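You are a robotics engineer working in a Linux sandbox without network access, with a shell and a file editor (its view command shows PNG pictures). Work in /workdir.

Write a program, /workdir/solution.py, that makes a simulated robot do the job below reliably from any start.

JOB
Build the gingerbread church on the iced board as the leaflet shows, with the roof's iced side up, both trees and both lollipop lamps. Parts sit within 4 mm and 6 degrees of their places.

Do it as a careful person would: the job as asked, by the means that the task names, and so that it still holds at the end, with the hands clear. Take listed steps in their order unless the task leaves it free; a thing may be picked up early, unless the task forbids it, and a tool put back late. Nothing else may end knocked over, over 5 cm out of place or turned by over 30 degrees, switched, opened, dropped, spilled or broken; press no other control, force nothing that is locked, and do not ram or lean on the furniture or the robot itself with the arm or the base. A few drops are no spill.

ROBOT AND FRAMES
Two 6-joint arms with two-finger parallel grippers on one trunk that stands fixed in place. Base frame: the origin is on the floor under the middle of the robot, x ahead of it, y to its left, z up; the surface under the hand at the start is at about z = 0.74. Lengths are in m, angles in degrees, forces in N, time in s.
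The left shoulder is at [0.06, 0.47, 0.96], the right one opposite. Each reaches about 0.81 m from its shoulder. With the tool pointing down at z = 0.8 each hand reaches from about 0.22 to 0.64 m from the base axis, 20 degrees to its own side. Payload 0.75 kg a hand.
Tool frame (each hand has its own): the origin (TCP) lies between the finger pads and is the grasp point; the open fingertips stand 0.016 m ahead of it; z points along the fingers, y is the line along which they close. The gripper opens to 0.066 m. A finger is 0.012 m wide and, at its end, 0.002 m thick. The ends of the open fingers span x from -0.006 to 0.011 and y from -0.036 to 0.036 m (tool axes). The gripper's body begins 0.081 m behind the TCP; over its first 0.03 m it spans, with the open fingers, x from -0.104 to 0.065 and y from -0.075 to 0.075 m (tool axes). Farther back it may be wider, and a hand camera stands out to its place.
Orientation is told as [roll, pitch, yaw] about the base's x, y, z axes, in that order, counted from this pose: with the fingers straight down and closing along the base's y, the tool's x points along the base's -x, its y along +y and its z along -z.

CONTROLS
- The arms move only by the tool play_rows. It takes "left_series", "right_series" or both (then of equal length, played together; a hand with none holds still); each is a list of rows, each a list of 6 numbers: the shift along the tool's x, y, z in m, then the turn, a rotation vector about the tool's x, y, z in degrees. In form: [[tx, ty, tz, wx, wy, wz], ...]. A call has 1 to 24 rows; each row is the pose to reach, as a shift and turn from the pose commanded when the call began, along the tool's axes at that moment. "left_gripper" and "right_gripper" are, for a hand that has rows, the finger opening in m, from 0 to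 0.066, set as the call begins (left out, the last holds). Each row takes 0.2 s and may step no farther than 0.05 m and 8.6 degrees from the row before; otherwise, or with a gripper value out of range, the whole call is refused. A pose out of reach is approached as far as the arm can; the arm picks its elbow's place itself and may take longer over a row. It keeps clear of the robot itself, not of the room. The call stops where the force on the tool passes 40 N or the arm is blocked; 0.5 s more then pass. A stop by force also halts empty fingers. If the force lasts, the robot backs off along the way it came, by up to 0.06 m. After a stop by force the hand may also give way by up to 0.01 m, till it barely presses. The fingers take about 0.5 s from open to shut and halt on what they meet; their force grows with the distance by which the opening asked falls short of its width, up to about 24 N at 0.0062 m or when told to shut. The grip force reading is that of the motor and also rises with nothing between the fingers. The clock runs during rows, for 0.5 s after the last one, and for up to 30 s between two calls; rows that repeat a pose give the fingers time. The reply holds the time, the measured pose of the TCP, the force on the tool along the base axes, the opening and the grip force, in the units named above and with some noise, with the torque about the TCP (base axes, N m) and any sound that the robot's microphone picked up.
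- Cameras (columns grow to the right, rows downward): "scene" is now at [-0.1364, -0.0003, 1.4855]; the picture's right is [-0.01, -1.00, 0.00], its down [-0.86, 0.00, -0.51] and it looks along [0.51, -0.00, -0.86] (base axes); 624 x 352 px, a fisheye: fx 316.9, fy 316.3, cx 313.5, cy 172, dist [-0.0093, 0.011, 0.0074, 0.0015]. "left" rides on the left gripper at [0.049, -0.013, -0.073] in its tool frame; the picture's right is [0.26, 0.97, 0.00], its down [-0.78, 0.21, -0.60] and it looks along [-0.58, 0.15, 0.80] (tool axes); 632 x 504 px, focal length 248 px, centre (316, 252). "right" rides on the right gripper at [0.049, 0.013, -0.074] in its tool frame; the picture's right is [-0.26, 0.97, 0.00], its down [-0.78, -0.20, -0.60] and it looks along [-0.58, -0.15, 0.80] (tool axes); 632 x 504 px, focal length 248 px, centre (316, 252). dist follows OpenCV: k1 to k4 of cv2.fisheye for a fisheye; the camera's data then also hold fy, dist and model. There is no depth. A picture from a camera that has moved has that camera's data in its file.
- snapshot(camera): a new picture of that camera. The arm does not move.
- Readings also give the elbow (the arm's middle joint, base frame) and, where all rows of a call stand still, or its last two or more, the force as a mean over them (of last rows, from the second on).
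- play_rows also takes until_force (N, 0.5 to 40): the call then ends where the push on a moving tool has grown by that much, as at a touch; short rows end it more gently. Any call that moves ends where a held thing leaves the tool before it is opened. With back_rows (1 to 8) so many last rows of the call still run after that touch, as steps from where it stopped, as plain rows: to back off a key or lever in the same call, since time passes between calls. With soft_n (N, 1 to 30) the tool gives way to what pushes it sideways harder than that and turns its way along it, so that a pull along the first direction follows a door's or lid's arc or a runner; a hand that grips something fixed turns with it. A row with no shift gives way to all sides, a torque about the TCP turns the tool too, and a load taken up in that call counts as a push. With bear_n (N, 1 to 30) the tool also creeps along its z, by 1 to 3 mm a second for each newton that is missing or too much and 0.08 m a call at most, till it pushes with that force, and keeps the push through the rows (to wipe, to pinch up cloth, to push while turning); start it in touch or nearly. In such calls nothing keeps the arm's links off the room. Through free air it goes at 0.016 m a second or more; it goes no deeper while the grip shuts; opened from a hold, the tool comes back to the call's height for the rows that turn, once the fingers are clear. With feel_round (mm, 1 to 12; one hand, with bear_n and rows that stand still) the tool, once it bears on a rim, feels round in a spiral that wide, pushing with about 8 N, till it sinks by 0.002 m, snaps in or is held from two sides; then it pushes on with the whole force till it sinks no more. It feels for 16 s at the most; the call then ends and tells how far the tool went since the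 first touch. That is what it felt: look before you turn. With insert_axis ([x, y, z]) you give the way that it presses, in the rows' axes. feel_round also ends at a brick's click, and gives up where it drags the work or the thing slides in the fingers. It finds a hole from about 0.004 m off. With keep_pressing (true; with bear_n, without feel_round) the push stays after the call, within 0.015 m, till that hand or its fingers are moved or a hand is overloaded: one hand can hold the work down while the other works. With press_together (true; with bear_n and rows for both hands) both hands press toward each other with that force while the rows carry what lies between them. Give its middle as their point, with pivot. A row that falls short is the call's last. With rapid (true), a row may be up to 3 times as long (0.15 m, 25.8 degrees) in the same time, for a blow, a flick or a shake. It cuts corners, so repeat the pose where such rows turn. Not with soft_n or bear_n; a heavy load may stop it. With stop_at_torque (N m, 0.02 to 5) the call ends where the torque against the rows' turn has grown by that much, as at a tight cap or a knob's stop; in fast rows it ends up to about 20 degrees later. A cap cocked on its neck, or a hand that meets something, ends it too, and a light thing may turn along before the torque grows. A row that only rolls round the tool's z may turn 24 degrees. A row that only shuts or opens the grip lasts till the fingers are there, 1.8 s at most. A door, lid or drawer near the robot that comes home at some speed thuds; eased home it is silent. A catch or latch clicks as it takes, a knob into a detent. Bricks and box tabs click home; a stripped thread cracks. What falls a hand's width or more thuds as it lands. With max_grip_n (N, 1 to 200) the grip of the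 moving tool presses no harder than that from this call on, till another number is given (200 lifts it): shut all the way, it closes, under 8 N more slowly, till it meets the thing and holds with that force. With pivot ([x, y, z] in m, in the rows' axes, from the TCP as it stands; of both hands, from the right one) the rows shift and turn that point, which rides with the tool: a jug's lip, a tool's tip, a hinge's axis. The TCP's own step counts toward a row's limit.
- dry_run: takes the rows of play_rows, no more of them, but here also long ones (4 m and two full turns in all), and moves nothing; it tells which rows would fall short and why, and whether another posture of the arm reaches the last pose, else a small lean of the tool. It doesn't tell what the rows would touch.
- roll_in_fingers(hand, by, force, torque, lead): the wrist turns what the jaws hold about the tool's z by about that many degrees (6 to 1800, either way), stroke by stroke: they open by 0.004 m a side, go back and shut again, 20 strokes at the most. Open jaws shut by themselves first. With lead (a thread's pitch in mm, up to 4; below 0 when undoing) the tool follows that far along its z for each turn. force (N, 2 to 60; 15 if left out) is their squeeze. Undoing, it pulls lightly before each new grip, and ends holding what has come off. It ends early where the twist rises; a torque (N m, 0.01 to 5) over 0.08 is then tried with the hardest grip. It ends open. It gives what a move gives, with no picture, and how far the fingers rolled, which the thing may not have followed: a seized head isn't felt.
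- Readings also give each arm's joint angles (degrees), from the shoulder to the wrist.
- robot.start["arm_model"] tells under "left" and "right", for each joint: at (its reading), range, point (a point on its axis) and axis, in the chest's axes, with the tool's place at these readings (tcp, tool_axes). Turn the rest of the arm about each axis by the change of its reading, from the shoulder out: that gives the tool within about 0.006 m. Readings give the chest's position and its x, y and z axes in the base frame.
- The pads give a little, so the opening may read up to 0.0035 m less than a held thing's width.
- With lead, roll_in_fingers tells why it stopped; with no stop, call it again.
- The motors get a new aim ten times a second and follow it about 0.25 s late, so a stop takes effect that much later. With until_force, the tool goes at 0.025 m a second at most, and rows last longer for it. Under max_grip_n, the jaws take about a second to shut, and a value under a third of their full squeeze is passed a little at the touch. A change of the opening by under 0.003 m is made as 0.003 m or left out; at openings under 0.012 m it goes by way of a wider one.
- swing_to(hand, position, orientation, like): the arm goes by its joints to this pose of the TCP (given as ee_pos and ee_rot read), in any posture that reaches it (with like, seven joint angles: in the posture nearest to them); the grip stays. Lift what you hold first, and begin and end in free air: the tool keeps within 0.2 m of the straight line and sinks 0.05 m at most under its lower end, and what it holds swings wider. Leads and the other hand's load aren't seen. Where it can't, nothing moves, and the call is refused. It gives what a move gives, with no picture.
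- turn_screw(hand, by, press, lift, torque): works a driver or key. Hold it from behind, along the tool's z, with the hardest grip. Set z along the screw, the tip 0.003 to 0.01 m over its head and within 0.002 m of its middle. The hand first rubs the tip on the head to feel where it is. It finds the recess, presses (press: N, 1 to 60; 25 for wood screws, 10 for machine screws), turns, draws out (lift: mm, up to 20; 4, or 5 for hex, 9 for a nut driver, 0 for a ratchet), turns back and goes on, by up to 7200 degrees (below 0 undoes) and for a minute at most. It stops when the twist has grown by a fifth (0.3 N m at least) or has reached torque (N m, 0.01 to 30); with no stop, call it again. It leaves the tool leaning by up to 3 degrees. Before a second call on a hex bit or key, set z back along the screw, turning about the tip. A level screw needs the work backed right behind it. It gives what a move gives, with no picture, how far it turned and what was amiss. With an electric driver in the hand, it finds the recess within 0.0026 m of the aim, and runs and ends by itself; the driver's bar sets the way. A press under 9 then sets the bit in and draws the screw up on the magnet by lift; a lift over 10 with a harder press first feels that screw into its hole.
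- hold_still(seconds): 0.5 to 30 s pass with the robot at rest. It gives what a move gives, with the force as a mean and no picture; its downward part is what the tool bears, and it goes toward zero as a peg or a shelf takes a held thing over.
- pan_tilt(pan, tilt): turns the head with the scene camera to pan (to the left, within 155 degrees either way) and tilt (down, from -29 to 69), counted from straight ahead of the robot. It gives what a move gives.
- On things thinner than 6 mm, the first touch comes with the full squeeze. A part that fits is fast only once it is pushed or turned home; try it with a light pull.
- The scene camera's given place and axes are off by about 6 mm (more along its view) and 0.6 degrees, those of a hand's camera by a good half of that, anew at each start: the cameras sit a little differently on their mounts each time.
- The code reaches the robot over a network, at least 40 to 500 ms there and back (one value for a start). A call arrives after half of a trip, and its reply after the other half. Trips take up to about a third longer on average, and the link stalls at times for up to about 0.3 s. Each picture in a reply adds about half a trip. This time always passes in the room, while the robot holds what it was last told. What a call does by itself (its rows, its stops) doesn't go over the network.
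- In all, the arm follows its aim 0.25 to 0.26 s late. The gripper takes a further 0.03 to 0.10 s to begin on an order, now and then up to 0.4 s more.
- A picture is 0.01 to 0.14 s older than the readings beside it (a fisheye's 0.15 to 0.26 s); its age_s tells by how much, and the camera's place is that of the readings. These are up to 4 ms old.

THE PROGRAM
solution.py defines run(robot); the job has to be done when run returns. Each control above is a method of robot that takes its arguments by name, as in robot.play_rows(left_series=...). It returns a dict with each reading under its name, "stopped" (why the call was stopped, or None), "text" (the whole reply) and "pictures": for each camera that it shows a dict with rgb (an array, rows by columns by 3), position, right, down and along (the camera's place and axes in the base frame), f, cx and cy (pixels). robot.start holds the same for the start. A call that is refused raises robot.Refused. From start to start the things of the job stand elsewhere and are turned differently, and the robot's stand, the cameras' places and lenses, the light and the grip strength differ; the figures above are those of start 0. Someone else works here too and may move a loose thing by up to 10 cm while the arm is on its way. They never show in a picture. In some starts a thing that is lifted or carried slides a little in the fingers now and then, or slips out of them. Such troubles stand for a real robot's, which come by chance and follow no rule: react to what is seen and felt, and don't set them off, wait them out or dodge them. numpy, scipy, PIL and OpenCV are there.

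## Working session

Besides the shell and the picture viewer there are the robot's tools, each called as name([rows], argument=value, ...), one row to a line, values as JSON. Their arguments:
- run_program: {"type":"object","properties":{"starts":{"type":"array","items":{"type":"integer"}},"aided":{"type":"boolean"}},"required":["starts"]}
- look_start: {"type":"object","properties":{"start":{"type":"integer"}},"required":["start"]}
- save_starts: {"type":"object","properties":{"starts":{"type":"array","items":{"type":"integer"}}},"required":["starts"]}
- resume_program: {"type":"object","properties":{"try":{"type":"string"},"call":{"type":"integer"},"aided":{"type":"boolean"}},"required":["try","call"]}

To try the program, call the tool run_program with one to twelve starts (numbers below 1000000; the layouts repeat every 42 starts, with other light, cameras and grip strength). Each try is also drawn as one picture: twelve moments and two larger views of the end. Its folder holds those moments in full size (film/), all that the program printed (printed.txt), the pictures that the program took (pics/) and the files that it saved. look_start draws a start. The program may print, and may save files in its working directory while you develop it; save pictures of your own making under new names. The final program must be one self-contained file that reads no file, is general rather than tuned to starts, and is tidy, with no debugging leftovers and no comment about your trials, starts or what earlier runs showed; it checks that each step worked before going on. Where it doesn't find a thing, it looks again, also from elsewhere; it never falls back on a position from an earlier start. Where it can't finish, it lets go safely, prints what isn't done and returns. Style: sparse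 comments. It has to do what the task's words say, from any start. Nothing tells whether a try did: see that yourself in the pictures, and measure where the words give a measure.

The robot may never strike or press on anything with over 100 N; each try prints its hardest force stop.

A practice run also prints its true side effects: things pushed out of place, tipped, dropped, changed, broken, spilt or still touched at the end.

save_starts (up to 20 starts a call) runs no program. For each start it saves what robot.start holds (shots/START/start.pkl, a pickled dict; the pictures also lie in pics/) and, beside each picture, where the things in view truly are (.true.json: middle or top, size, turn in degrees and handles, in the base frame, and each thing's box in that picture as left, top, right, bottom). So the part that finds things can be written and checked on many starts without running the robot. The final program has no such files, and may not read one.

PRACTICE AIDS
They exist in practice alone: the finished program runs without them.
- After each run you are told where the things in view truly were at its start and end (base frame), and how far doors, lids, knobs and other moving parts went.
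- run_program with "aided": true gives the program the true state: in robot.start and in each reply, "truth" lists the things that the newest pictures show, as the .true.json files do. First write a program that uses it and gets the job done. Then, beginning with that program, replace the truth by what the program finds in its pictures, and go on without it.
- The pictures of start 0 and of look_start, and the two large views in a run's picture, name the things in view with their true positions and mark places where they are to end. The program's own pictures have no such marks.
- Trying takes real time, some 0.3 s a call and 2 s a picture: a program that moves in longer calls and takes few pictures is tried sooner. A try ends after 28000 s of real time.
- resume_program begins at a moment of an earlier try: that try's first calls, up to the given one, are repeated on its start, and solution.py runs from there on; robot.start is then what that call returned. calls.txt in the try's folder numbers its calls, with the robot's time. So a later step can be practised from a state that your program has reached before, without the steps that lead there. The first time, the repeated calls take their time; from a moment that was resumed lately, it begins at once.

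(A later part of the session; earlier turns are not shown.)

```bash
cd /workdir && cat src/f_hand.py src/g_routes.py src/h_sight.py
```

```text
# ---------------------------------------------------------------- one arm

class Hand:
    """An arm with its calibration, its friction model and the pose last commanded."""

    RESIDUAL = spread(0.06, 0.35)
    WIDE = 66

    def __init__(self, world, side, reply):
        self.world, self.side = world, side
        self.joints = Joints(world, side)
        self.tool = Body(world, 'tool', self.joints, EYE, self.RESIDUAL)
        self.mount = inv(read_tool(reply, side)) @ read_camera(reply['pictures'][side])
        self.camera = Body(world, 'camera', self.tool, self.mount, spread(0.5, (3, 3, 5)))
        self.joints.q = self.command = inverse(side, read_tool(reply, side))[0]
        self.held, self.width, self.opening = None, 0, self.WIDE
        # Per joint: sag and drag (the command's lead over the joint is sag +- drag), and their covariance.
        self.lead = np.array([[0, -0.9, -0.3, 0, -0.15, 0], [0.2, 0.55, 0.35, 0.05, 0.05, 0.2]]).T * DEG
        self.lead_P = np.tile(np.diag([0.35, 0.08]) ** 2, (6, 1, 1)) * DEG ** 2
        world.hands.append(self)

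    @property
    def q(self):
        return self.joints.q + self.joints.local

    def read(self, tool):
        travel = apart(forward(self.side, self.joints.q), tool)
        self.joints.q = inverse(self.side, tool)[0]
        self.world.fade(self.tool, np.exp(-(travel[0] / 150 + travel[1] / 40)), self.RESIDUAL)

    def solve(self, T):
        return inverse(self.side, T @ inv(self.tool.local))

    def arm(self, q):
        return list(zip((UPPER_ARM_SHAPE, FOREARM_SHAPE), links(self.side, q)[1:]))

    def placed(self):
        return self.arm(self.q) + gripper(self.tool.pose, self.opening)

    def skin(self, q, opening=None, loaded=True):
        frames = links(self.side, q)
        parts = [(UPPER_ARM_SHAPE.skin[3:], frames[1]), (FOREARM_SHAPE.skin, frames[2]),
                 (gripper_skin(round(opening or self.opening)), frames[5] @ self.tool.local)]
        if self.held and loaded:
            parts.append((self.held.shape.skin, frames[5] @ self.tool.local @ self.held.local))
        return np.concatenate([placed_skin(*p) for p in parts])

    def learn(self, direction, travel):
        """Updates the friction model of the joints that have just slid to a stop."""
        self.lead_P[:, 0, 0] += (0.003 * norm(travel)) ** 2 + (0.015 * DEG) ** 2
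        for j in np.nonzero(direction * travel > 0.25 * DEG)[0]:
            h, P = np.array([1, direction[j]]), self.lead_P[j]
            gain = P @ h / (h @ P @ h + (0.15 * DEG) ** 2)
            self.lead[j] += gain * np.clip(self.command[j] - self.joints.q[j] - h @ self.lead[j], -0.6 * DEG, 0.6 * DEG)
            P -= np.outer(gain, h @ P)


def eased(count):
    """Progress from 0 to 1 in steps of at most 1 / count, slower at both ends."""
    steps = np.r_[0.3, 0.65, np.ones(max(0, int(np.ceil(count - 2.05)))), 0.65, 0.3, 0.15] if count > 1 else np.array([0.6, 0.4])
    return np.cumsum(steps) / steps.sum()


def between(A, B, t):
    return pose(A[:3, :3] @ expm(t * logm(inv(A) @ B))[:3, :3], A[:3, 3] + t * (B[:3, 3] - A[:3, 3]))


class Motion:
    """Plays joint paths as rows and keeps the readings."""

    def __init__(self, robot):
        self.robot, self.world, self.reply = robot, World(), robot.start
        self.hands = [Hand(self.world, side, robot.start) for side in SIDES]

    def other(self, hand):
        return self.hands[hand is self.hands[0]]

    def note(self, reply):
        self.reply = reply
        for hand in self.hands:
            hand.read(read_tool(reply, hand.side))
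            hand.opening = reply[hand.side + '_opening'] / MM

    def anchor(self, hand, q):
        """An absolute move, after which the commanded pose is known."""
        T = forward(hand.side, q)
        angles = Rotation.from_matrix((T @ DOWN)[:3, :3]).as_euler('xyz', degrees=True)
        self.note(self.robot.swing_to(hand=hand.side, position=T[:3, 3].tolist(), orientation=angles.tolist()))
        hand.command = q

    def play(self, hand, commands, opening=None, **options):
        if opening is not None:
            options[hand.side + '_gripper'] = float(opening * MM)
        for k in range(0, len(commands), 24):
            chunk, origin = commands[k:k + 24], inv(forward(hand.side, hand.command))
            twists = [logm(origin @ forward(hand.side, q)) for q in chunk]
            rows = [np.r_[t[3:], t[:3] / DEG].tolist() for t in twists]
            self.note(self.robot.play_rows(**{hand.side + '_series': rows}, **options))
            if self.reply['stopped'] or 'out of reach' in self.reply['text']:
                hand.command = hand.joints.q
                raise Failed('the %s arm was %s' % (hand.side, self.reply['stopped'] or 'out of reach'))
            hand.command = chunk[-1]

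    def follow(self, hand, path, hold=1, **options):
        """Plays true joint angles, leading each joint by its sag and by its drag the way it is going."""
        path = np.array([hand.q, *path]) - hand.joints.local
        direction, directions, turning = np.zeros(6), [], path[0].copy()
        for k in range(1, len(path)):
            ahead = path[min(k + 1, len(path) - 1)] - path[k - 1]
            new = np.where(np.abs(ahead) > 0.02 * DEG, np.sign(ahead), direction)
            turning, direction = np.where(new != direction, path[k - 1], turning), new
            directions.append(direction)
        commands = list(path[1:] + hand.lead[:, 0] + np.array(directions) * hand.lead[:, 1])
        self.play(hand, commands + commands[-1:] * hold, **options)
        hand.learn(direction, hand.joints.q - turning)

    def joint_path(self, hand, corners, pace):
        path = []
        for a, b in zip([hand.q] + corners, corners):
            poses = [forward(hand.side, a + t * (b - a)) for t in np.linspace(0, 1, 7)]
            mm, degrees = 6 * np.max([apart(A, B) for A, B in zip(poses, poses[1:])], axis=0)
            path += [a + t * (b - a) for t in eased(max(mm / pace, max(degrees, np.abs(b - a).max() / DEG) / 7))]
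        return path

    def line_path(self, hand, A, B, pace):
        mm, degrees = apart(A, B)
        path, margin = hand.solve(np.array([between(A, B, t) for t in eased(max(mm / pace, degrees / 4))]))
        if margin.min() < -5 or np.abs(np.diff([hand.q, *path], axis=0)).max() > 25 * DEG:
            raise Failed('a straight move is out of reach')
        return list(path)

    def line(self, hand, T, pace=12, **options):
        self.follow(hand, self.line_path(hand, hand.tool.pose, T, pace), **options)

    def grip(self, hand, opening, rows=2, **options):
        self.play(hand, [hand.command] * rows, opening, **options)


# ---------------------------------------------------------------- getting about

PLATFORM = Shape().box((500, 1400, 130), BLACK, shift(-45, 0, 705), step=900).done()
TABLE_TOP = Shape().box((1000, 1800, 60), WOOD, shift(600, 0, 680), step=900).done()
LEAFLET = Shape().box((60, 520, 340), WHITE, shift(110, -220, -8) @ turn('y', 15) @ shift(30), step=900).done()
UNSEEN = Shape().box((400, 1400, 90), WOOD, shift(400, 0, 740), step=900).done()


class Routes(Motion):
    """Moves through free air around everything that is known."""

    def __init__(self, robot):
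        super().__init__(robot)
        self.rng = np.random.default_rng(0)
        self.leaflet_anchor, self.surveyed = None, False

    def home(self, hand):
        return inverse(hand.side, shift(370, 450 if hand.side == 'left' else -450, 1070) @ DOWN)[0]

    def obstacles(self, without=(), arms=(), extra=()):
        placed = self.world.placed(without) + [(PLATFORM, EYE), (TABLE_TOP, EYE), *extra]
        placed += [s for hand in arms for s in hand.placed()]
        if self.leaflet_anchor is not None:
            placed.append((LEAFLET, self.leaflet_anchor))
        return Obstacles(placed + ([] if self.surveyed else [(UNSEEN, EYE)]))

    def route(self, hand, goal, margin):
        """Corners of a joint-space path; it may come as close as its two ends are only near them."""
        obstacles = self.obstacles([hand.held], [self.other(hand)])
        ends = [hand.q, goal]
        end_poses = [forward(hand.side, q) for q in ends]
        end_room = [obstacles.clearance(hand.skin(q), reach=margin) for q in ends]
        if end_room[1] < 0:
            return None

        def free(q):
            T = forward(hand.side, q)
            need = min(margin, *(room - 1.5 + 0.12 * max(sum(apart(T, E)) - 15, 0) for E, room in zip(end_poses, end_room)))
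            return obstacles.clearance(hand.skin(q), reach=margin) >= need - 0.01

        @functools.cache
        def passable(i, j):
            a, b = nodes[i], nodes[j]
            count = int(np.abs(b - a) @ [0.55, 0.55, 0.4, 0.25, 0.25, 0.12] / (16 * MM)) + 2
            return all(free(a + t * (b - a)) for t in self.rng.permutation(np.arange(1, count + 1) / count))

        vias = [moved(T @ shift(z=-back), [0, 0, up * MM] + inward * MM * unit(SHOULDER[hand.side] - T[:3, 3]))
                for T in end_poses for back, up, inward in ((0, 45, 0), (45, 0, 0), (30, 110, 30), (0, 200, 70), (110, 30, 30))]
        qs, margins = inverse(hand.side, np.array(vias))
        raised = [np.r_[a[0], a[1] - up * DEG, a[2], b[3:]] for a in ends for up, b in ((10, a), (30, ends[0]), (30, ends[1]))]
        nodes = ends + list(qs[margins > 0]) + raised + [self.home(hand)]
        for _ in range(3):
            Q = np.array(nodes) * [1, 1, 1, 0.5, 0.6, 0.35]
            lengths = norm(Q[:, None] - Q) + 0.12
            while True:
                before = shortest_path(lengths, indices=0, return_predecessors=True)[1]
                chain = [1]
                while before[chain[0]] >= 0:
                    chain.insert(0, int(before[chain[0]]))
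                bad = next((edge for edge in zip(chain, chain[1:]) if not passable(*edge)), None)
                if not bad:
                    break
                lengths[bad] = lengths[bad[::-1]] = 0
            if len(chain) > 1:
                return [nodes[k] for k in chain[1:]]
            mixes = [nodes[a] + (nodes[b] - nodes[a]) * self.rng.random(6) - [0, 0.3, 0, 0, 0, 0] * self.rng.random(6)
                     for a, b in self.rng.integers(len(nodes), size=(24, 2))]
            nodes += [q for q in np.clip(mixes, LOWEST, HIGHEST) if free(q)][:8]
        return None

    def travel(self, hand, goal, opening=None):
        """Moves to true joint angles if there is a free way."""
        present, hand.opening = hand.opening, opening or hand.opening
        corners = self.route(hand, goal, 22) or self.route(hand, goal, 10)
        hand.opening = present
        if corners:
            self.follow(hand, self.joint_path(hand, corners, 30 if hand.held else 42), opening=opening)
        return bool(corners)

    def go(self, hand, T, opening=None):
        goal, margin = hand.solve(T)
        if margin < -3 or not self.travel(hand, goal, opening):
            raise Failed('no free way for the %s arm' % hand.side)

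    def park(self, hand):
        if np.abs(hand.q - self.home(hand)).max() > 4 * DEG:
            self.go(hand, forward(hand.side, self.home(hand)))


# ---------------------------------------------------------------- finding things

RACKS = {
    'left tray': [(kind, shift(x, y)) for kind, x, ys in (('nave wall', 0, (0, 66)), ('gable', 0, (134, 200)),
                                                          ('roof panel', -170, (134, 200))) for y in ys]
                 + [('candy cane', shift(-170, 66, 13) @ turn('y', 90))],
    'right tray': [(tier + kind, shift(x, -y)) for kind, x in ((' tower wall', 0), (' tree half', -115))
                   for tier, y in zip(('lower', 'lower', 'upper', 'upper'), RACK_PITCH)]
                  + [('cross', shift(-230, -185, 12) @ turn('z', 90))],
}
LOOSE = ('cap', 'spire', 'lollipop', 'lollipop')
RESTS = {'cap': [EYE, turn('x', 180)], 'spire': [EYE, turn('y', 99)], 'lollipop': [turn('y', 83), EYE],
         'candy cane': [turn('y', 90)]}
PLATE_RESTS = [turn('x', 90), turn('x', -90), EYE]
TELLTALE = {'spire': WAFFLE, 'lollipop': YELLOW, 'cross': YELLOW, 'candy cane': RED, 'lower tree half': GREEN,
            'upper tree half': GREEN}


def template(items):
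    return (np.concatenate([apply(T, SHAPES[kind].core[:24]) for kind, T in items]),
            np.concatenate([SHAPES[kind].core_hue[:24] for kind, _ in items]))


def board_template():
    icing = np.stack(np.meshgrid(np.linspace(-124, 124, 13), np.linspace(-92, 92, 10), [0]), -1).reshape(-1, 3) * MM
    beads = SHAPES['board'].balls[1::2, :3]
    icing = icing[norm(icing[:, None] - beads).min(1) > 13 * MM]
    return np.r_[icing, beads], np.r_[np.full(len(icing), BLUE), np.full(len(beads), WHITE)]


class Sight(Routes):
    """Takes pictures, picks viewpoints and searches for things."""

    def __init__(self, robot):
        super().__init__(robot)
        world = self.world
        self.neck = Body(world, 'neck', None, EYE, spread(0, 0))
        self.head = Body(world, 'camera', self.neck, EYE, spread(0.6, (5, 5, 9)))
        self.board, *self.trays = (Body(world, kind, None, EYE, spread(0, 0)) for kind in ('board', *RACKS))
        self.parts = [Body(world, kind, tray, T, spread((0.5, 0.2, 5 if kind == 'cross' else 0.4), (0.7, 0.3, 0.3)))
                      for tray in self.trays for kind, T in RACKS[tray.kind]]
        self.parts += [Body(world, kind, None, EYE, spread(0, 0)) for kind in LOOSE]
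        self.things = [self.board, *self.trays, *self.parts]
        for b in self.things:
            b.known = False
        self.gains = {}
        self.lens = {side: Picture(robot.start['pictures'][side], np.ones(3)) for side in SIDES}

    def picture(self, name, camera):
        data = self.robot.snapshot(camera=name)['pictures'][name]
        if name == 'scene':
            self.neck.local = read_camera(data)
        else:
            hand = self.hands[SIDES.index(name)]
            hand.read(read_camera(data) @ inv(hand.mount))
        if name not in self.gains:
            self.gains[name] = Picture(data, np.ones(3)).balance(camera.pose)
        return Picture(data, self.gains[name])

    def look(self, hand, suspects=()):
        """Takes a picture and fits what is near; the suspects may have slid or been pushed."""
        picture, eye = self.picture(hand.side, hand.camera), hand.camera.pose[:3, 3]
        self.world.absorb(picture, hand.camera, [b for b in self.things if b in suspects or norm(b.middle - eye) < 380 * MM])
        for body in suspects:
            if body.seen > 25 and body.fit < World.GOOD:
                if body.parent in [h.tool for h in self.hands]:
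                    self.world.refit(picture, hand.camera, body, spread((1.5, 7, 1.5), (4, 0.5, 4)), body.parent.pose)
                else:
                    sigma = spread(3, 4) if body in self.parts else level(3, 8)
                    self.world.refit(picture, hand.camera, body, sigma, moved(EYE, body.middle))
        return picture

    def find_big(self, picture, body):
        """Searches the head camera's picture for the board or a tray with what stands in its racks."""
        standing = [(b.kind, b.local) for b in self.parts if b.parent is body]
        if body is self.board:
            points = [np.concatenate(column) for column in zip(board_template(), *[template([item]) for item in standing])]
            T, spans = shift(450, 50, 750), (250, 400, 180)
        else:
            points, T, spans = template(standing), shift(500, 300 if body is self.trays[0] else -100, 748), (220, 330, 36)
        for steps, blur in (((12, 12, 9), 3), ((4, 4, 3), 1.5), ((1.5, 1.5, 1), 1)):
            score, T = picture.sweep(self.head.pose, *points, T, spans, steps, blur)
            spans = 1.5 * np.array(steps)
        if body is self.board:
            score, T = max((picture.sweep(self.head.pose, *points, T @ turn('z', a), (8, 8, 3), (2, 2, 1), 1) for a in (0, 180)),
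                           key=lambda found: found[0])
        if score < 0.25:
            return False
        self.world.attach(body, None, T, level(2.5, 14))
        for b in self.parts:
            b.known |= b.parent is body
        return True

    def hunt(self, body, picture, camera):
        """Tries resting poses at each unexplained patch of the body's colour. Returns whether one fitted."""
        world, shape, eye = self.world, body.shape, camera.pose
        hue, body.known = TELLTALE.get(body.kind, BROWN), False
        count, labels, stats, _ = cv2.connectedComponentsWithStats((picture.hue_map(hue, 1) > 0.6).astype(np.uint8))
        scenery, guesses = world.scenery(eye), []
        for k in 1 + np.argsort(-stats[1:, 4])[:30]:
            if stats[k, 4] < 12:
                break
            rays = picture.rays(eye, self.rng.permutation(np.argwhere(labels == k)[:, ::-1])[:300])
            rays = rays[np.isin(scenery.hue[scenery.cast(rays)[1]], (ANY, WOOD, BLUE, WHITE))]
            if len(rays) < max(10, min(stats[k, 4], 300) / 4) or rays[:, 2].mean() > -0.2:
                continue
            for rest in RESTS.get(body.kind, PLATE_RESTS):
                anchor = apply(rest, shape.core[shape.core_hue == hue].mean(0))
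                height = TABLE + 5 * MM + anchor[2] - apply(rest, shape.corners)[:, 2].min()
                spot = eye[:3, 3] + rays.mean(0) * (height - eye[2, 3]) / rays[:, 2].mean()
                if 0.15 < spot[0] < 0.75 and abs(spot[1]) < 0.85:
                    points, step = apply(rest, shape.core) - anchor, 1 + shape.radius / MM / 20
                    score, T = picture.sweep(eye, points, shape.core_hue, moved(EYE, spot), (4 * step, 4 * step, 180), (step, step, 4), 1)
                    guesses.append((score, T @ moved(rest, -anchor)))
        saved, best = world.save(), (0, None, 0)
        others = [b for b in self.parts if b.known]
        for score, T in sorted(guesses, key=lambda guess: -guess[0])[:4]:
            world.attach(body, None, T, spread(5, (4, 4, 4)), moved(EYE, apply(T, shape.middle)))
            world.update(picture, camera, [body], guess=world.coarse_step(picture, camera, body))
            evidence, core = (body.fit - 0.55) * body.seen, apply(body.pose, shape.core)
            if score > 0.45 and body.fit > 0.62 and evidence > max(best[0], 5):
                if all(np.mean(b.shape.distance(apply(inv(b.pose), core)) < MM) < 0.1 for b in others):
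                    best = evidence, world.save(), body.fit
            world.load(saved)
        if best[1]:
            body.fit = best[2]
            world.load(best[1])
        return body.known

    def viewpoints(self, hand, focus, distances, count, extra=(), elevations=(8, 70), room=15):
        """Free postures whose camera has the focus before or between the open fingers."""
        azimuth, elevation, roll, aim, distance = self.rng.uniform(*zip((0, 360), elevations, (0, 360), (4, 32), distances), (3000, 5)).T
        sight = Rotation.from_euler('ZYZ', np.c_[azimuth, 90 + elevation, roll], degrees=True)
        poses = np.tile(EYE, (len(aim), 1, 1))
        poses[:, :3, :3] = (sight * Rotation.from_rotvec(np.outer(aim, [0, DEG, 0]))).as_matrix()
        poses[:, :3, 3] = focus - sight.apply(np.outer(distance, [0, 0, MM])) - poses[:, :3, :3] @ hand.camera.local[:3, 3]
        qs, margins = hand.solve(poses)
        obstacles = self.obstacles(arms=[self.other(hand)], extra=extra)
        free = (q for q in qs[margins > 5][:400] if obstacles.clearance(hand.skin(q, Hand.WIDE), reach=room + 1) > room)
        return list(itertools.islice(free, count))

    def best_views(self, hand, bodies, error, candidates):
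        """Sorts postures by the variance that a picture of the bodies would leave in `error` (rows over the state)."""
        world, present, ranked = self.world, hand.joints.q, []
        G = np.concatenate([world.jacobian(b) for b in bodies])
        prior, cross = G @ world.P @ G.T, error @ world.P @ G.T
        for k, b in enumerate(bodies):
            A = adjoint(moved(EYE, b.middle)) * world.MODEL_ERROR
            prior[6 * k:6 * k + 6, 6 * k:6 * k + 6] += A @ A.T
        for q in candidates:
            hand.joints.q = q - hand.joints.local
            found = world.outlines(self.lens[hand.side], hand.camera, bodies, 0)
            wobble = np.tile(adjoint(hand.camera.pose) * spread(0.15, 0.6), (len(bodies), 1))
            H = np.zeros_like(prior)
            for b, o in found.items():
                k = slice(6 * bodies.index(b), 6 * bodies.index(b) + 6)
                H[k, k] = (o.jacobian.T * o.trust * np.where(o.behind == o.hue, 0.1, 0.7)) @ o.jacobian
            gain = np.linalg.solve(np.eye(len(H)) + H @ (prior + wobble @ wobble.T), H)
            left = np.trace(error @ world.P @ error.T - cross @ gain @ cross.T)
            ranked.append(np.sqrt(max(left, 0)) * (1 + 0.05 * norm(hand.joints.q - present)))
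        hand.joints.q = present
        return [candidates[k] for k in np.argsort(ranked)]

    def watch(self, hand, focus, bodies, error, distances=(140, 270), suspects=(), **limits):
        """Takes a picture from the most telling viewpoint that the arm can get to."""
        for q in self.best_views(hand, bodies, error, self.viewpoints(hand, focus, distances, 24, **limits))[:4]:
            if self.travel(hand, q, Hand.WIDE):
                return self.look(hand, suspects)
        return None

    def error_rows(self, body, others, frame, levers):
        """Rows over the state: the body's error against the others, in mm, at a frame with these levers for turns."""
        J = self.world.jacobian(body) - np.mean([self.world.jacobian(b) for b in others], axis=0)
        return np.r_[levers, np.ones(3) / MM][:, None] * (adjoint(inv(frame)) @ J)

    def uncertainty(self, error):
        return np.sqrt(np.trace(error @ self.world.P @ error.T))
```

```bash
cd /workdir && cat src/i_plan.py
```

```text
# ---------------------------------------------------------------- grasps and hand-overs

SPINS = [turn('z', a) for a in range(0, 360, 15)]
SYMMETRIES = {'roof panel': [EYE], 'cap': SPINS[::6], 'spire': SPINS, 'lollipop': SPINS,
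              'candy cane': SPINS + [S @ turn('x', 180) for S in SPINS]}
# Where round things may be held: height on the axis, width, cost.
BARRELS = {'lollipop': [(58, 17.8, 0), (40, 4.1, 0.8), (28, 4.1, 0.8), (16, 4.1, 1), (6, 4.1, 1.5)],
           'spire': [(74, 17, 0), (55, 22.5, 0.6), (40, 28.4, 0.6), (25, 34.3, 0.6), (7, 39.2, 0.5)],
           'candy cane': [(z, 11.8, z / 40) for z in (0, 15, 30, 45)]}
# Where plates may be held by their edges: x, z, width.
EDGES = {'gable': [(53.3, 46, 19.3)], 'nave wall': [(64.3, 25, 11.2)], 'lower tree half': [(0, 5, 51.8)],
         'upper tree half': [(0, 5, 51.8)], 'lower tower wall': [(0, 72, 32.6), (28.8, 72, 10.2)],
         'upper tower wall': [(0, 53, 32.6), (28.8, 53, 10.2)], 'cross': [(0, 23.5, 27.6), (0, 10, 8.2), (0, 33, 8.2)]}
PAD = np.array([(x, 0, z) for x in (-1, 3, 7) for z in (-6, -1, 4, 9, 14)]) * MM
BACK_OFF, ROOM_TO_GRASP, ROOM_TO_LET_GO = 45, 16, 9


def symmetries(kind):
    return np.array(SYMMETRIES.get(kind, SPINS[::12]))


def face_grasps(shape, sides):
    run, pitch = np.arange(-110, 110), min(10, shape.radius / MM / 6)
    for tilt, offset in itertools.product(range(-120, 121, 15), np.arange(-7, 8) * pitch):
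        start = moved(EYE, shape.middle) @ turn('y', tilt) @ DOWN @ shift(offset)
        inside = shape.distance(apply(start, np.outer(run, [0, 0, MM]))) < 0
        for depth, side in itertools.product((-6, 3, 12) if inside.any() else (), sides):
            G = start @ shift(z=run[inside.argmax()] + depth) @ side @ shift(-3)
            cover = np.mean(shape.distance(apply(G, PAD)) < 0)
            if cover > 0.45:
                yield G, 6, 6 * (1 - cover) ** 2 + abs(G[0, 3]) / (50 * MM) + abs(tilt) / 150


def edge_grasps(kind):
    for (x, z, width), angle, side in itertools.product(EDGES.get(kind, ()), range(0, 360, 15), (90, -90)):
        for reach in (5, 13.8) if kind == 'cross' else (13.8,) if 45 <= angle % 180 <= 135 else ():
            G = shift(x, 0, z) @ turn('x', angle) @ DOWN @ turn('z', side) @ shift(-3, 0, -reach)
            yield G, width, (0.6 + reach / 15 if kind == 'cross' else 4) + abs(angle % 180 - 90) / 100


def round_grasps(kind):
    for (height, width, cost), tilt, reach in itertools.product(BARRELS[kind], range(-135, 136, 15), (1, 6, 10)):
        yield shift(z=height) @ turn('y', tilt) @ DOWN @ shift(-3, 0, -reach), width, cost + reach / 20 + abs(tilt) / 150


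def cap_grasps():
    for tilt, offset, reach in itertools.product(range(-75, 76, 15), (-20, -10, 0, 10, 20), (8, 12)):
        yield shift(offset, 0, 2.5) @ turn('y', tilt) @ DOWN @ shift(-3, 0, -reach), 58, abs(offset) / 25 + abs(tilt) / 100
    for spin, tilt, side in itertools.product((0, 45), (-20, 0, 20), SPINS[::12]):
        yield turn('z', spin) @ shift(0, 23.3, 9) @ turn('y', tilt) @ DOWN @ side @ shift(-3, 0, -12.5), 6, 2


@functools.cache
def grasps(kind):
    """Tool poses in the part's frame, the widths held, and costs."""
    shape = SHAPES[kind]
    found = (round_grasps(kind) if kind in BARRELS else cap_grasps() if kind == 'cap' else
             [*face_grasps(shape, SPINS[::12] if kind == 'roof panel' else [EYE]), *edge_grasps(kind)])
    found = [g for g in found if shape.clearance(gripper_skin(round(g[1]) + 2), g[0], 3) > -0.3]
    return [np.array(column) for column in zip(*found)]


def gripper_balls(G, widths):
    """A rough hull of the gripper at each grasp: centres and radii."""
    balls = np.array([(x, e * y, z, r) for x, y, z, r in ((3, 3, 8, 4), (2, 5, -8, 9), (0, 14, -45, 20), (0, 52, -92, 24))
                      for e in (1, -1)] + [(0, 0, -110, 36), (-70, 0, -115, 30), (46, 0, -86, 17), (0, 0, -170, 34)], float)
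    centres = balls[:, :3] + widths[:, None, None] / 2 * np.outer(np.r_[[1, -1] * 3, [0] * 6], [0, 1, 0])
    return (centres @ G[:, :3, :3].transpose(0, 2, 1) + G[:, None, :3, 3] / MM).astype(np.float32), balls[:, 3]


def pair_costs(kind, G, widths, H, other_widths):
    """For each grasp G and each grasp H: a cost of holding both at once, and the symmetry that H takes for it."""
    (A, radii), S = gripper_balls(G, widths), symmetries(kind)[::3 if kind in BARRELS else 1]
    room = np.full((len(S), len(G), len(H)), 40, np.float32)
    for s, turned in enumerate(S):
        B = gripper_balls(turned @ H, other_widths)[0]
        for a, b in itertools.product(range(len(radii)), repeat=2):
            squares = dot(A[:, a], A[:, a])[:, None] + dot(B[:, b], B[:, b]) - 2 * A[:, a] @ B[:, b].T
            np.minimum(room[s], np.sqrt(np.abs(squares)) - radii[a] - radii[b], out=room[s])
    # Fingers that point at each other from left and right suit the two arms best.
    cosine = np.einsum('ai,sbi->sab', G[:, :3, 2], (S[:, None] @ H)[..., :3, 2])
    costs = np.where(room > 7, 3 + 16 / np.maximum(room, 7) + 1.5 * np.abs(cosine + 0.3), np.inf)
    return costs.min(0), S[costs.argmin(0)]


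@functools.cache
def all_pair_costs(kind):
    return pair_costs(kind, *grasps(kind)[:2], *grasps(kind)[:2])


def reach_cost(hand, ways):
    """Of a series of tool poses (first axis) that the arm is to pass in straight lines."""
    q, margin = hand.solve(ways)
    margin = np.where(np.abs(q - q[0]).max((0, -1)) < 50 * DEG, margin.min(0), -1)
    return np.where(margin > 2, (np.maximum(22 - margin, 0) / 12) ** 2, np.inf)


def opened(kind, width, room):
    """The opening around a width; a finger that goes into a slot has little room."""
    in_slot = kind.endswith(('wall', 'gable')) and width > 6
    return min(round(width) + (min(room, 5) if in_slot else room), Hand.WIDE)


class Stage:
    """The ways to hold a part where it is picked up or set down; clearance is checked only on demand."""

    def __init__(self, hands, poses, extras, G, widths, openings, lift, obstacles):
        self.hands, self.poses, self.widths, self.openings, self.obstacles = hands, poses, widths, openings, obstacles
        T = poses[:, None] @ G
        self.ways = np.array([T, T @ shift(z=-15), T @ shift(z=-BACK_OFF), *(shift(z=lift * t) @ T for t in (0.15, 0.5, 1))])
        self.options = np.array([reach_cost(hand, self.ways) + extras for hand in hands])
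        self.costs, self.chosen = self.options.min(1), {}

    def check(self, h, g):
        hand, options = self.hands[h], self.options[h, :, g]
        order = np.argsort(options)[:np.isfinite(options).sum()]
        centres, radii = gripper_balls(self.ways[0, order, g], np.full(len(order), self.openings[g]))
        room = self.obstacles.distance(centres.reshape(-1, 3) * MM, 36 * MM).reshape(-1, len(radii)) / MM
        self.costs[h, g], self.chosen[h, g] = np.inf, None
        for s in order[(room > 0.7 * radii).all(1)][:12]:
            least = 7
            for k, q in enumerate(hand.solve(self.ways[:, s, g])[0]):
                skin = hand.skin(q, self.openings[g] if k < 3 else self.widths[g], loaded=False)
                least = min(least, self.obstacles.clearance(skin, reach=7))
                cost = options[s] + (7 - least) ** 2 / 15
                if least < 0.8 or cost > self.costs[h, g] - 0.2:
                    break
            else:
                self.costs[h, g], self.chosen[h, g] = cost, self.poses[s]

    def settle(self, rest):
        """Checks the cheapest holds, given the cost of the rest of the way, until the best one is sure."""
        while True:
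            h, g = np.unravel_index((self.costs + rest).argmin(), self.costs.shape)
            if (self.costs + rest)[h, g] == np.inf:
                return None
            if (h, g) in self.chosen:
                return h, g
            self.check(h, g)


class Planner(Sight):
    """Chooses the chain of grasps that takes a part to its place."""

    def meeting(self, kind, giver, G, width, H, other_width, obstacles):
        """A pose of the part in which the other hand can take it by H."""
        taker = self.other(giver)
        for (A, a), (B, b) in itertools.permutations(((G, width), (H, other_width))):
            holding, coming = Obstacles(gripper(A, a)), gripper_skin(opened(kind, b, ROOM_TO_GRASP))
            if any(holding.clearance(coming, B @ shift(z=-back), 12) < 3.5 + back / 6 for back in (0, 20, BACK_OFF)):
                return None
        T = np.tile(EYE, (2500, 1, 1))
        T[:, :3, :3] = Rotation.from_quat(self.rng.standard_normal((len(T), 4))).as_matrix()
        T[:, :3, 3] = self.rng.uniform([0.3, -0.12, 0.9], [0.42, 0.12, 1.08], (len(T), 3))
        cost = 6 * T[:, 2, 3] + sum(reach_cost(hand, np.array([T @ K, T @ K @ shift(z=-BACK_OFF)]))
                                    for hand, K in ((giver, G), (taker, H)))
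        for k in np.argsort(cost)[:min(25, np.isfinite(cost).sum())]:
            postures = [(hand, hand.solve(T[k] @ np.array([K, K @ shift(z=-BACK_OFF)]))[0]) for hand, K in ((giver, G), (taker, H))]
            skins = [np.concatenate([hand.skin(q, Hand.WIDE, False) for q in qs]) for hand, qs in postures]
            arms = [Obstacles([link for q in qs for link in hand.arm(q)]) for hand, qs in postures]
            if all(o.clearance(skin) > 22 for o, skin in zip([obstacles] * 3 + arms, [placed_skin(SHAPES[kind].skin, T[k])] + skins + skins[::-1])):
                return T[k]
        return None

    def plan(self, part, goal):
        """Returns the holds (hand, grasp, width, the part's pose when taken) and the part's pose relative to its target."""
        kind, holder = part.kind, next((hand for hand in self.hands if hand.held is part), None)
        G, widths, costs = grasps(kind)
        pairs, turns = all_pair_costs(kind)
        if holder:
            row = pair_costs(kind, inv(part.local)[None], np.array([holder.width]), G, widths)
            G, widths, costs = np.r_[G, [inv(part.local)]], np.r_[widths, holder.width], np.r_[costs, 0]
            pairs, turns = np.pad(np.r_[pairs, row[0]], ((0, 0), (0, 1)), constant_values=np.inf), np.r_[turns, row[1]]
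        obstacles, S, target = self.obstacles([part]), symmetries(kind), goal.target(self.board)
        releases = np.array([R @ turned for R, _ in goal.releases for turned in S])
        place = Stage(self.hands, target @ releases, np.repeat([c for _, c in goal.releases], len(S))[:, None] + 2 * costs, G,
                      widths, [opened(kind, w, ROOM_TO_LET_GO) for w in widths], goal.hover, obstacles)
        pick = Stage(self.hands, part.pose @ S, 0.7 * costs, G, widths, [opened(kind, w, ROOM_TO_GRASP) for w in widths], 40,
                     obstacles)
        if holder:
            first = self.hands.index(holder), len(G) - 1
            pick.costs[:] = np.inf
            pick.costs[first], pick.chosen[first] = 0, part.pose
        pairs, meetings = np.array([pairs + 0.7 * costs] * 2, np.float32), {}
        for _ in range(150):
            chain = cheapest_chain(pick, pairs, place)
            if not chain:
                break
            steps = [(h, a, b) for (h, a), (_, b) in zip(chain, chain[1:])]
            for h, a, b in set(steps) - set(meetings):
                meetings[h, a, b] = self.meeting(kind, self.hands[h], G[a], widths[a], turns[a, b] @ G[b], widths[b], obstacles)
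                if meetings[h, a, b] is None:
                    alike = [(norm(G[:, :3, 3] - G[k, :3, 3]) < 11 * MM) & (norm(G[:, :3, :3] - G[k, :3, :3]).max(1) < 0.1)
                             for k in (a, b)]
                    pairs[h] += 0.4 * np.outer(*alike)
                    pairs[h, a, b] = np.inf
            if all(meetings[step] is not None for step in steps):
                (h, g), twist = chain[0], inv(part.pose) @ pick.chosen[chain[0]]
                holds = [(self.hands[h], twist @ G[g], widths[g], part.pose)]
                for h, a, b in steps:
                    at, twist = meetings[h, a, b] @ inv(twist), twist @ turns[a, b]
                    holds.append((self.hands[1 - h], twist @ G[b], widths[b], at))
                return holds, inv(target) @ place.chosen[chain[-1]] @ inv(twist)
        raise Failed('no way to carry the ' + kind)


def cheapest_chain(pick, pairs, place):
    """The (hand, grasp) pairs from picking to placing, with at most two hand-overs."""
    def spread_out(costs, matrices):
        stages = [costs]
        for _ in range(2):
            stages.append(np.array([(c[c < np.inf, None] + m[c < np.inf]).min(0, initial=np.inf)
                                    for c, m in zip(stages[-1], matrices)])[::-1])
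        return np.array(stages)

    while True:
        arrivals = spread_out(pick.costs.astype(np.float32), pairs)
        last = place.settle(arrivals.min(0))
        if not last:
            return None
        chain = [last]
        for before in arrivals[:arrivals[:, last[0], last[1]].argmin()][::-1]:
            h, g = 1 - chain[0][0], chain[0][1]
            chain.insert(0, (h, (before[h] + pairs[h, :, g]).argmin()))
        if chain[0] in pick.chosen:
            return chain
        pick.check(*chain[0])
        pick.settle(spread_out(place.costs.astype(np.float32), pairs[::-1].transpose(0, 2, 1)).min(0))


# ---------------------------------------------------------------- the leaflet

class Goal:
    """A place on the board. `gates` are the heights (from, to) of the tight passages on the way down to it."""

    def __init__(self, kind, at, gates, supports=(), releases=((EYE, 0),)):
        self.kind, self.at, self.gates, self.supports, self.releases = kind, at, gates, supports, releases
        self.hover, self.part = gates[0][0] + 12, None

    def met(self):
        off = inv(self.at) @ self.part.local
        degrees = np.arccos(min(off[2, 2], 1)) / DEG if self.kind in BARRELS else apart(off, EYE)[1]
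        return norm(apply(off, self.part.shape.middle) - self.part.shape.middle) < 3.5 * MM and degrees < 5

    def target(self, board, lift=0):
        """The place, shifted and turned to suit where the supports really stand."""
        rows, offsets = [[0, 0, 2 * MM]], [0]
        for support in self.supports:
            point = apply(inv(support.at), self.at[:3, 3] + [0, 0, lift * MM]) * [1, 0, 1]
            nominal = apply(support.at, point)
            x, y, _ = nominal - self.at[:3, 3]
            rows += [[1, 0, -y], [0, 1, x]]
            offsets += list(apply(support.part.local, point) - nominal)[:2]
        x, y, yaw = np.linalg.lstsq(np.array(rows), np.array(offsets))[0]
        return board.pose @ pose((turn('z', yaw / DEG) @ self.at)[:3, :3], self.at[:3, 3] + [x, y, 0])


def leaflet():
    across, tower, nave = turn('z', 90), shift(TOWER_U, AXIS_V), shift(NAVE_U, AXIS_V)
    gables = [Goal('gable', shift(u, AXIS_V) @ across, [(11, 0)]) for u in GABLE_U]
    naves = [Goal('nave wall', nave @ shift(y=v), [(78, 62), (44, 27)], gables) for v in (40, -40)]
    lower = [Goal('lower tower wall', tower @ shift(u) @ across, [(11, 0)]) for u in (20, -20)]
    upper = [Goal('upper tower wall', tower @ shift(y=v), [(128, 118), (65, 55)], lower) for v in (20, -20)]
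    roof = [Goal('roof panel', nave @ turn('z', a) @ shift(0, -54.3, 57.6) @ turn('x', -45) @ shift(y=-2.93), [(14, 1)], gables,
                 [(shift(0, 2.93, 0.5) @ turn('x', tilt) @ shift(y=-2.93), tilt / 5) for tilt in (1, 5, 9, 12, 15, 18)])
            for a in (180, 0)]
    cap = Goal('cap', tower @ shift(z=124.9), [(9, 0)], lower + upper)
    cane = Goal('candy cane', nave @ shift(z=116.3) @ turn('y', 90), [(12, 0)], gables,
                [(shift(-rise), rise / 4) for rise in (0, 2, 4, 6)])
    spire = Goal('spire', tower @ shift(z=129.9), [(12, 0)], [cap])
    cross = Goal('cross', tower @ shift(z=210.4), [(15, 0)], [spire])
    trunks = [Goal('lower tree half', shift(u, FRONT_V), [(11, 0)]) for u in TREE_U]
    lamps = [Goal('lollipop', shift(u, FRONT_V), [(16, 0)]) for u in LAMP_U[::-1]]
    crowns = [Goal('upper tree half', trunk.at @ across, [(65, 55), (37, 21)], [trunk],
                   [(shift(z=rise), rise / 8) for rise in (0, 8, 16)]) for trunk in trunks]
    return [*gables, *naves, *lower, *upper, *roof, cap, cane, spire, cross, *trunks, *lamps, *crowns]
```

```bash
cd /workdir && cat src/j_work.py
```

```text
# ---------------------------------------------------------------- the work

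GENTLE, FULL = 8, 200


class Builder(Planner):
    """Finds the parts, carries each to its place and checks it there."""

    def __init__(self, robot):
        super().__init__(robot)
        self.goals, self.doubtful = leaflet(), []

    def find_from_above(self, body):
        for pan, tilt in ((0, 52), (0, 42), (25, 55), (-25, 55)):
            self.robot.pan_tilt(pan=pan, tilt=tilt)
            if self.find_big(self.picture('scene', self.head), body):
                return
        raise Failed('the %s was not found' % body.kind)

    def overview(self, hand, spot, bodies, error, distance=260):
        """A picture from high up, searched for the parts that are missing."""
        picture = self.watch(hand, spot, bodies, error, (distance - 20, distance + 20), elevations=(45, 88), room=28)
        for part in self.parts if picture else ():
            if not part.known:
                self.hunt(part, picture, hand.camera)

    def survey(self):
        for hand in self.hands:
            self.anchor(hand, self.home(hand))
        for body in (*self.trays, self.board):
            self.find_from_above(body)
        self.leaflet_anchor = self.trays[0].pose
        for hand, tray, e in zip(self.hands, self.trays, (1, -1)):
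            calibration = np.eye(len(self.world.P))[np.r_[hand.joints.slot, hand.camera.slot]]
            calibration *= np.repeat([300, 100, 1 / MM], [6, 3, 3])[:, None]
            stops = [(tray, (-50, e * 100, 30), 290), (tray, (-190, e * 30, 20), 260), (tray, (-190, e * 170, 20), 260)]
            for body, spot, distance in stops + [(self.board, (0, 0, 0), 260)] * 3:
                bodies = [b for b in self.things if body in (b, b.parent)]
                self.overview(hand, apply(body.pose, np.array(spot) * MM), bodies, calibration, distance)
            self.park(hand)
        self.surveyed = True

    def free_hand_near(self, spot):
        return min((hand for hand in self.hands if not hand.held), key=lambda hand: norm(SHOULDER[hand.side] - spot))

    def confirm(self, body, views=3, tolerance=1.3):
        """Looks from a few sides; returns whether the body is where it is thought to be."""
        hand, fits = self.free_hand_near(body.middle), []
        for _ in range(views):
            error = self.error_rows(body, [hand.camera], moved(EYE, body.middle), [20, 20, 20])
            error *= np.r_[norm(np.cross(body.pose[:3, 2], np.eye(3))), 1, 1, 1][:, None] if body.kind in BARRELS else 1
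            if self.watch(hand, body.middle, [body], error, suspects=[body]) and body.seen > 20:
                fits.append(body.fit)
                if body.fit > World.GOOD and self.uncertainty(error) < tolerance:
                    break
        self.park(hand)
        return len(fits) > 0 and np.mean(fits[-2:]) > World.GOOD - 0.05

    def lose(self, part):
        self.world.attach(part, None, part.pose, spread(0, 0))
        part.known = False
        for goal in self.goals:
            goal.part = None if goal.part is part else goal.part

    def search(self, part):
        """Looks over the table, first where the part was last."""
        last = np.r_[part.middle[:2], TABLE]
        spots = [np.array([x, y, TABLE]) for x in (0.3, 0.45, 0.6) for y in np.arange(-0.5, 0.7, 0.16)]
        for spot in [last] * 2 * bool(last[0] > 0.1) + sorted(spots, key=lambda spot: norm(spot - last)):
            hand = self.free_hand_near(spot)
            self.park(self.other(hand))
            self.overview(hand, spot, [self.board], np.zeros((1, len(self.world.P))), 240)
            if part.known and self.confirm(part):
                return
            part.known = False
        raise Failed('a %s was not found' % part.kind)

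    def draw_board_near(self):
        """Slides the board toward the robot by a lamp socket, so that both arms reach all of it."""
        board, T = self.board, self.board.pose
        front = apply(T, board.shape.corners)[:, 0].min()
        way = min(T[0, 3] - 0.35, front - (self.leaflet_anchor[0, 3] - 0.28)) / MM
        others = Obstacles(self.world.placed([b for b in self.things if board in (b, b.parent)]))
        way = next((d - 5 for d in np.arange(5, way, 5) if others.clearance(board.shape.skin, shift(-d) @ T) < 6), way)
        if way < 25:
            return
        G = np.array([shift(u, FRONT_V, 7) @ spin @ turn('y', tilt) @ DOWN @ shift(-3, 0, -12)
                      for u in LAMP_U for spin in SPINS for tilt in (-30, -15, 0, 15, 30)])
        stage = Stage(self.hands, T[None], norm(G[:, :3, 3]) / (40 * MM) + 8 * G[:, 2, 2], G, [34] * len(G), [34] * len(G), 0,
                      self.obstacles())
        best = stage.settle(np.array([reach_cost(hand, np.array([T @ G, shift(-way) @ T @ G])) for hand in self.hands]))
        if best:
            hand = self.hands[best[0]]
            self.close_on(hand, board, G[best[1]], 18)
            before = hand.tool.pose
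            self.line(hand, shift(-way) @ before, 8)
            after = moved(board.pose, (hand.tool.pose - before)[:3, 3] * [1, 1, 0])
            self.world.attach(board, None, after, level(5, 2, 0.3, 0.5), moved(EYE, hand.tool.pose[:3, 3]))
            self.let_go(hand, 40)
            self.look(hand, [board])
            self.doubtful += [board] * (board.fit < World.GOOD)
            self.park(hand)

    def close_on(self, hand, body, G, width):
        narrow, obstacles = opened(body.kind, width, ROOM_TO_GRASP), self.obstacles(arms=[self.other(hand)])
        before = body.pose @ G @ shift(z=-BACK_OFF)
        free = [w for w in (Hand.WIDE, 45) if obstacles.clearance(hand.skin(hand.solve(before)[0], w)) > 10]
        self.go(hand, before, max(free + [narrow]))
        expected = body.middle
        self.look(hand, [body] * (self.other(hand).held is not body))
        if norm(body.middle - expected) > 6 * MM or body.seen > 25 and body.fit < World.FAIR:
            self.doubtful.append(body)
            raise Failed('the %s is not where it was' % body.kind)
        self.grip(hand, narrow)
        self.line(hand, body.pose @ G @ shift(z=-25))
        self.line(hand, body.pose @ G, 6)
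        fragile = body.kind == 'spire' or width > 25
        self.grip(hand, 0, 8 if fragile else 4, max_grip_n=GENTLE if fragile else FULL)
        if not max(width - 6, 0.5) < hand.opening < width + 2:
            self.let_go(hand, narrow)
            self.world.loosen(body, spread(3, 4) if body in self.parts else level(3, 4))
            self.doubtful.append(body)
            raise Failed('the fingers missed the ' + body.kind)

    def take(self, hand, part, G, width):
        self.close_on(hand, part, G, width)
        slid = expm(logm(inv(part.pose @ G) @ hand.tool.pose) * [0, 1, 0, 1, 0, 1])
        self.world.attach(part, hand.tool, hand.tool.pose @ inv(G @ slid), spread((1, 2, 1), (1, 0.3, 1)), hand.tool.pose)
        hand.held, hand.width = part, width

    def let_go(self, hand, opening):
        self.follow(hand, [hand.q])
        self.grip(hand, opening, 3)
        hand.held = None
        self.line(hand, hand.tool.pose @ shift(z=-BACK_OFF), 7)

    def measure_held(self, hand, against, focus, tolerance, keep_clear=()):
        """Looks at the held part with the other hand until its pose is known well enough."""
        part, watcher = hand.held, self.other(hand)
        self.world.loosen(part, spread((0.5, 3, 0.5), (1.5, 0.1, 1.5)), hand.tool.pose)
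        spin = 0 if part.kind in BARRELS else part.shape.radius / MM / 2
        error = self.error_rows(part, against, moved(part.pose, focus - part.pose[:3, 3]), [20, 20, spin])
        bodies = [part] + [b for b in against if b.shape]
        for _ in range(3):
            seen = self.watch(watcher, focus, bodies, error, suspects=bodies, extra=keep_clear)
            fits = {b: b.fit for b in bodies if b.seen > 25 and seen}
            if min(fits.values(), default=0) > World.FAIR and self.uncertainty(error) < tolerance:
                return
        if min(fits.values(), default=1) < World.FAIR:
            self.doubtful += [b for b in fits if fits[b] < World.FAIR and b is not part]
            raise Failed('things do not look as expected around the held ' + part.kind)

    def carry(self, part, goal):
        """Brings the part above its place. Returns the hand and the pose, relative to the target, to let go at."""
        hand = next((hand for hand in self.hands if hand.held is part), None)
        if not hand:
            (hand, G, width, _), *_ = self.plan(part, goal)[0]
            self.take(hand, part, G, width)
            self.line(hand, shift(z=40) @ hand.tool.pose, 7)
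        for _ in range(6):
            holds, release = self.plan(part, goal)
            planned, other = inv(part.local), self.other(hand)
            if len(holds) > 1:
                _, G, width, at = holds[1]
                self.go(hand, at @ planned)
                self.measure_held(hand, [other.tool], part.middle, 2.5)
            else:
                T = goal.target(self.board) @ release @ planned
                self.go(hand, shift(z=goal.hover) @ T)
                self.look(hand, [self.board])
                self.measure_held(hand, [g.part for g in goal.supports] or [self.board], part.pose[:3, 3] - [0, 0, 10 * MM], 0.9,
                                  gripper(T, Hand.WIDE) + gripper(T @ shift(z=-BACK_OFF), Hand.WIDE))
            mm, degrees = apart(planned, inv(part.local))
            if mm > 4 or degrees > 7:
                self.park(other)
            elif len(holds) == 1:
                return hand, release
            else:
                self.take(other, part, G, width)
                self.let_go(hand, opened(part.kind, hand.width, ROOM_TO_GRASP))
                self.park(hand)
                hand = other
        raise Failed('the %s never came to lie well in a hand' % part.kind)

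    def seat(self, goal, hand, release):
        part, watcher, world = hand.held, self.other(hand), self.world

        def tool_at(lift):
            return shift(z=lift) @ goal.target(self.board, lift) @ release @ inv(part.local)

        for start, end in goal.gates:
            for _ in range(10):
                self.line(hand, tool_at(start), 6)
                self.line(hand, tool_at(end - 2), 4)
                if (hand.tool.pose - tool_at(0))[2, 3] < (end + 2) * MM:
                    break
                world.loosen(part, spread((0.3, 1.5, 0.3), (0.5, 0.1, 0.5)), hand.tool.pose)
                world.loosen(self.board, level(0.1, 0.4))
                self.line(hand, tool_at(start), 6)
                for support in goal.supports:
                    world.loosen(support.part, spread(0.4, 0.3))
                for looker in (watcher, hand):
                    self.look(looker, [part] * (looker is watcher))
            else:
                self.line(hand, tool_at(goal.hover), 5)
                raise Failed('the %s does not go in' % part.kind)
        if goal.gates[-1][1] > 1:
            self.line(hand, tool_at(-1.5), 5)
        world.attach(part, self.board, goal.target(self.board), spread(1.5, 1.2))
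        goal.part = part
        self.let_go(hand, opened(part.kind, hand.width, ROOM_TO_LET_GO))
        world.loosen(self.board, level(0.1, 0.3))
        for support in goal.supports:
            world.loosen(support.part, spread(0.4, 0.4))
        fits = []
        for looker in (watcher, hand):
            self.look(looker, [part])
            fits += [part.fit] * (part.seen > 25)
        if min(fits, default=0) < World.GOOD - 0.05 or not goal.met():
            self.doubtful.append(part)

    def tidy_up(self):
        """Parks the arms and has another look at all that is in doubt."""
        for hand in self.hands:
            if hand.held and hand.opening < max(hand.width - 7, 0.5):
                self.lose(hand.held)
                hand.held = None
        for hand in sorted(self.hands, key=lambda hand: bool(hand.held)):
            self.park(hand)
        while self.doubtful:
            body = self.doubtful.pop()
            if body in [hand.held for hand in self.hands] or not body.known or self.confirm(body):
                continue
            if body in self.parts:
                self.lose(body)
            else:
                self.find_from_above(body)
                self.confirm(body)
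        for goal in self.goals:
            goal.part = goal.part if goal.part and goal.met() else None

    def install(self, goal):
        spare = [p for p in self.parts if p.kind == goal.kind and p not in [g.part for g in self.goals]]
        held = [hand.held for hand in self.hands]
        part = min(spare, key=lambda p: (p not in held, not p.known, norm(p.middle - self.board.middle)))
        if not part.known:
            self.search(part)
        elif not part.parent and not self.confirm(part):
            self.lose(part)
            raise Failed('the %s is not where it was' % part.kind)
        self.seat(goal, *self.carry(part, goal))

    def build(self):
        self.survey()
        self.draw_board_near()
        tries = dict.fromkeys(self.goals, 0)
        while True:
            self.tidy_up()
            goal = next((goal for goal in self.goals if not goal.part), None)
            if not goal:
                return
            tries[goal] += 1
            if tries[goal] > 4:
                raise Failed('the %s could not be put in its place' % goal.kind)
            try:
                self.install(goal)
            except Failed as problem:
                print('Trying again:', problem)


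def run(robot):
    Builder(robot).build()
```

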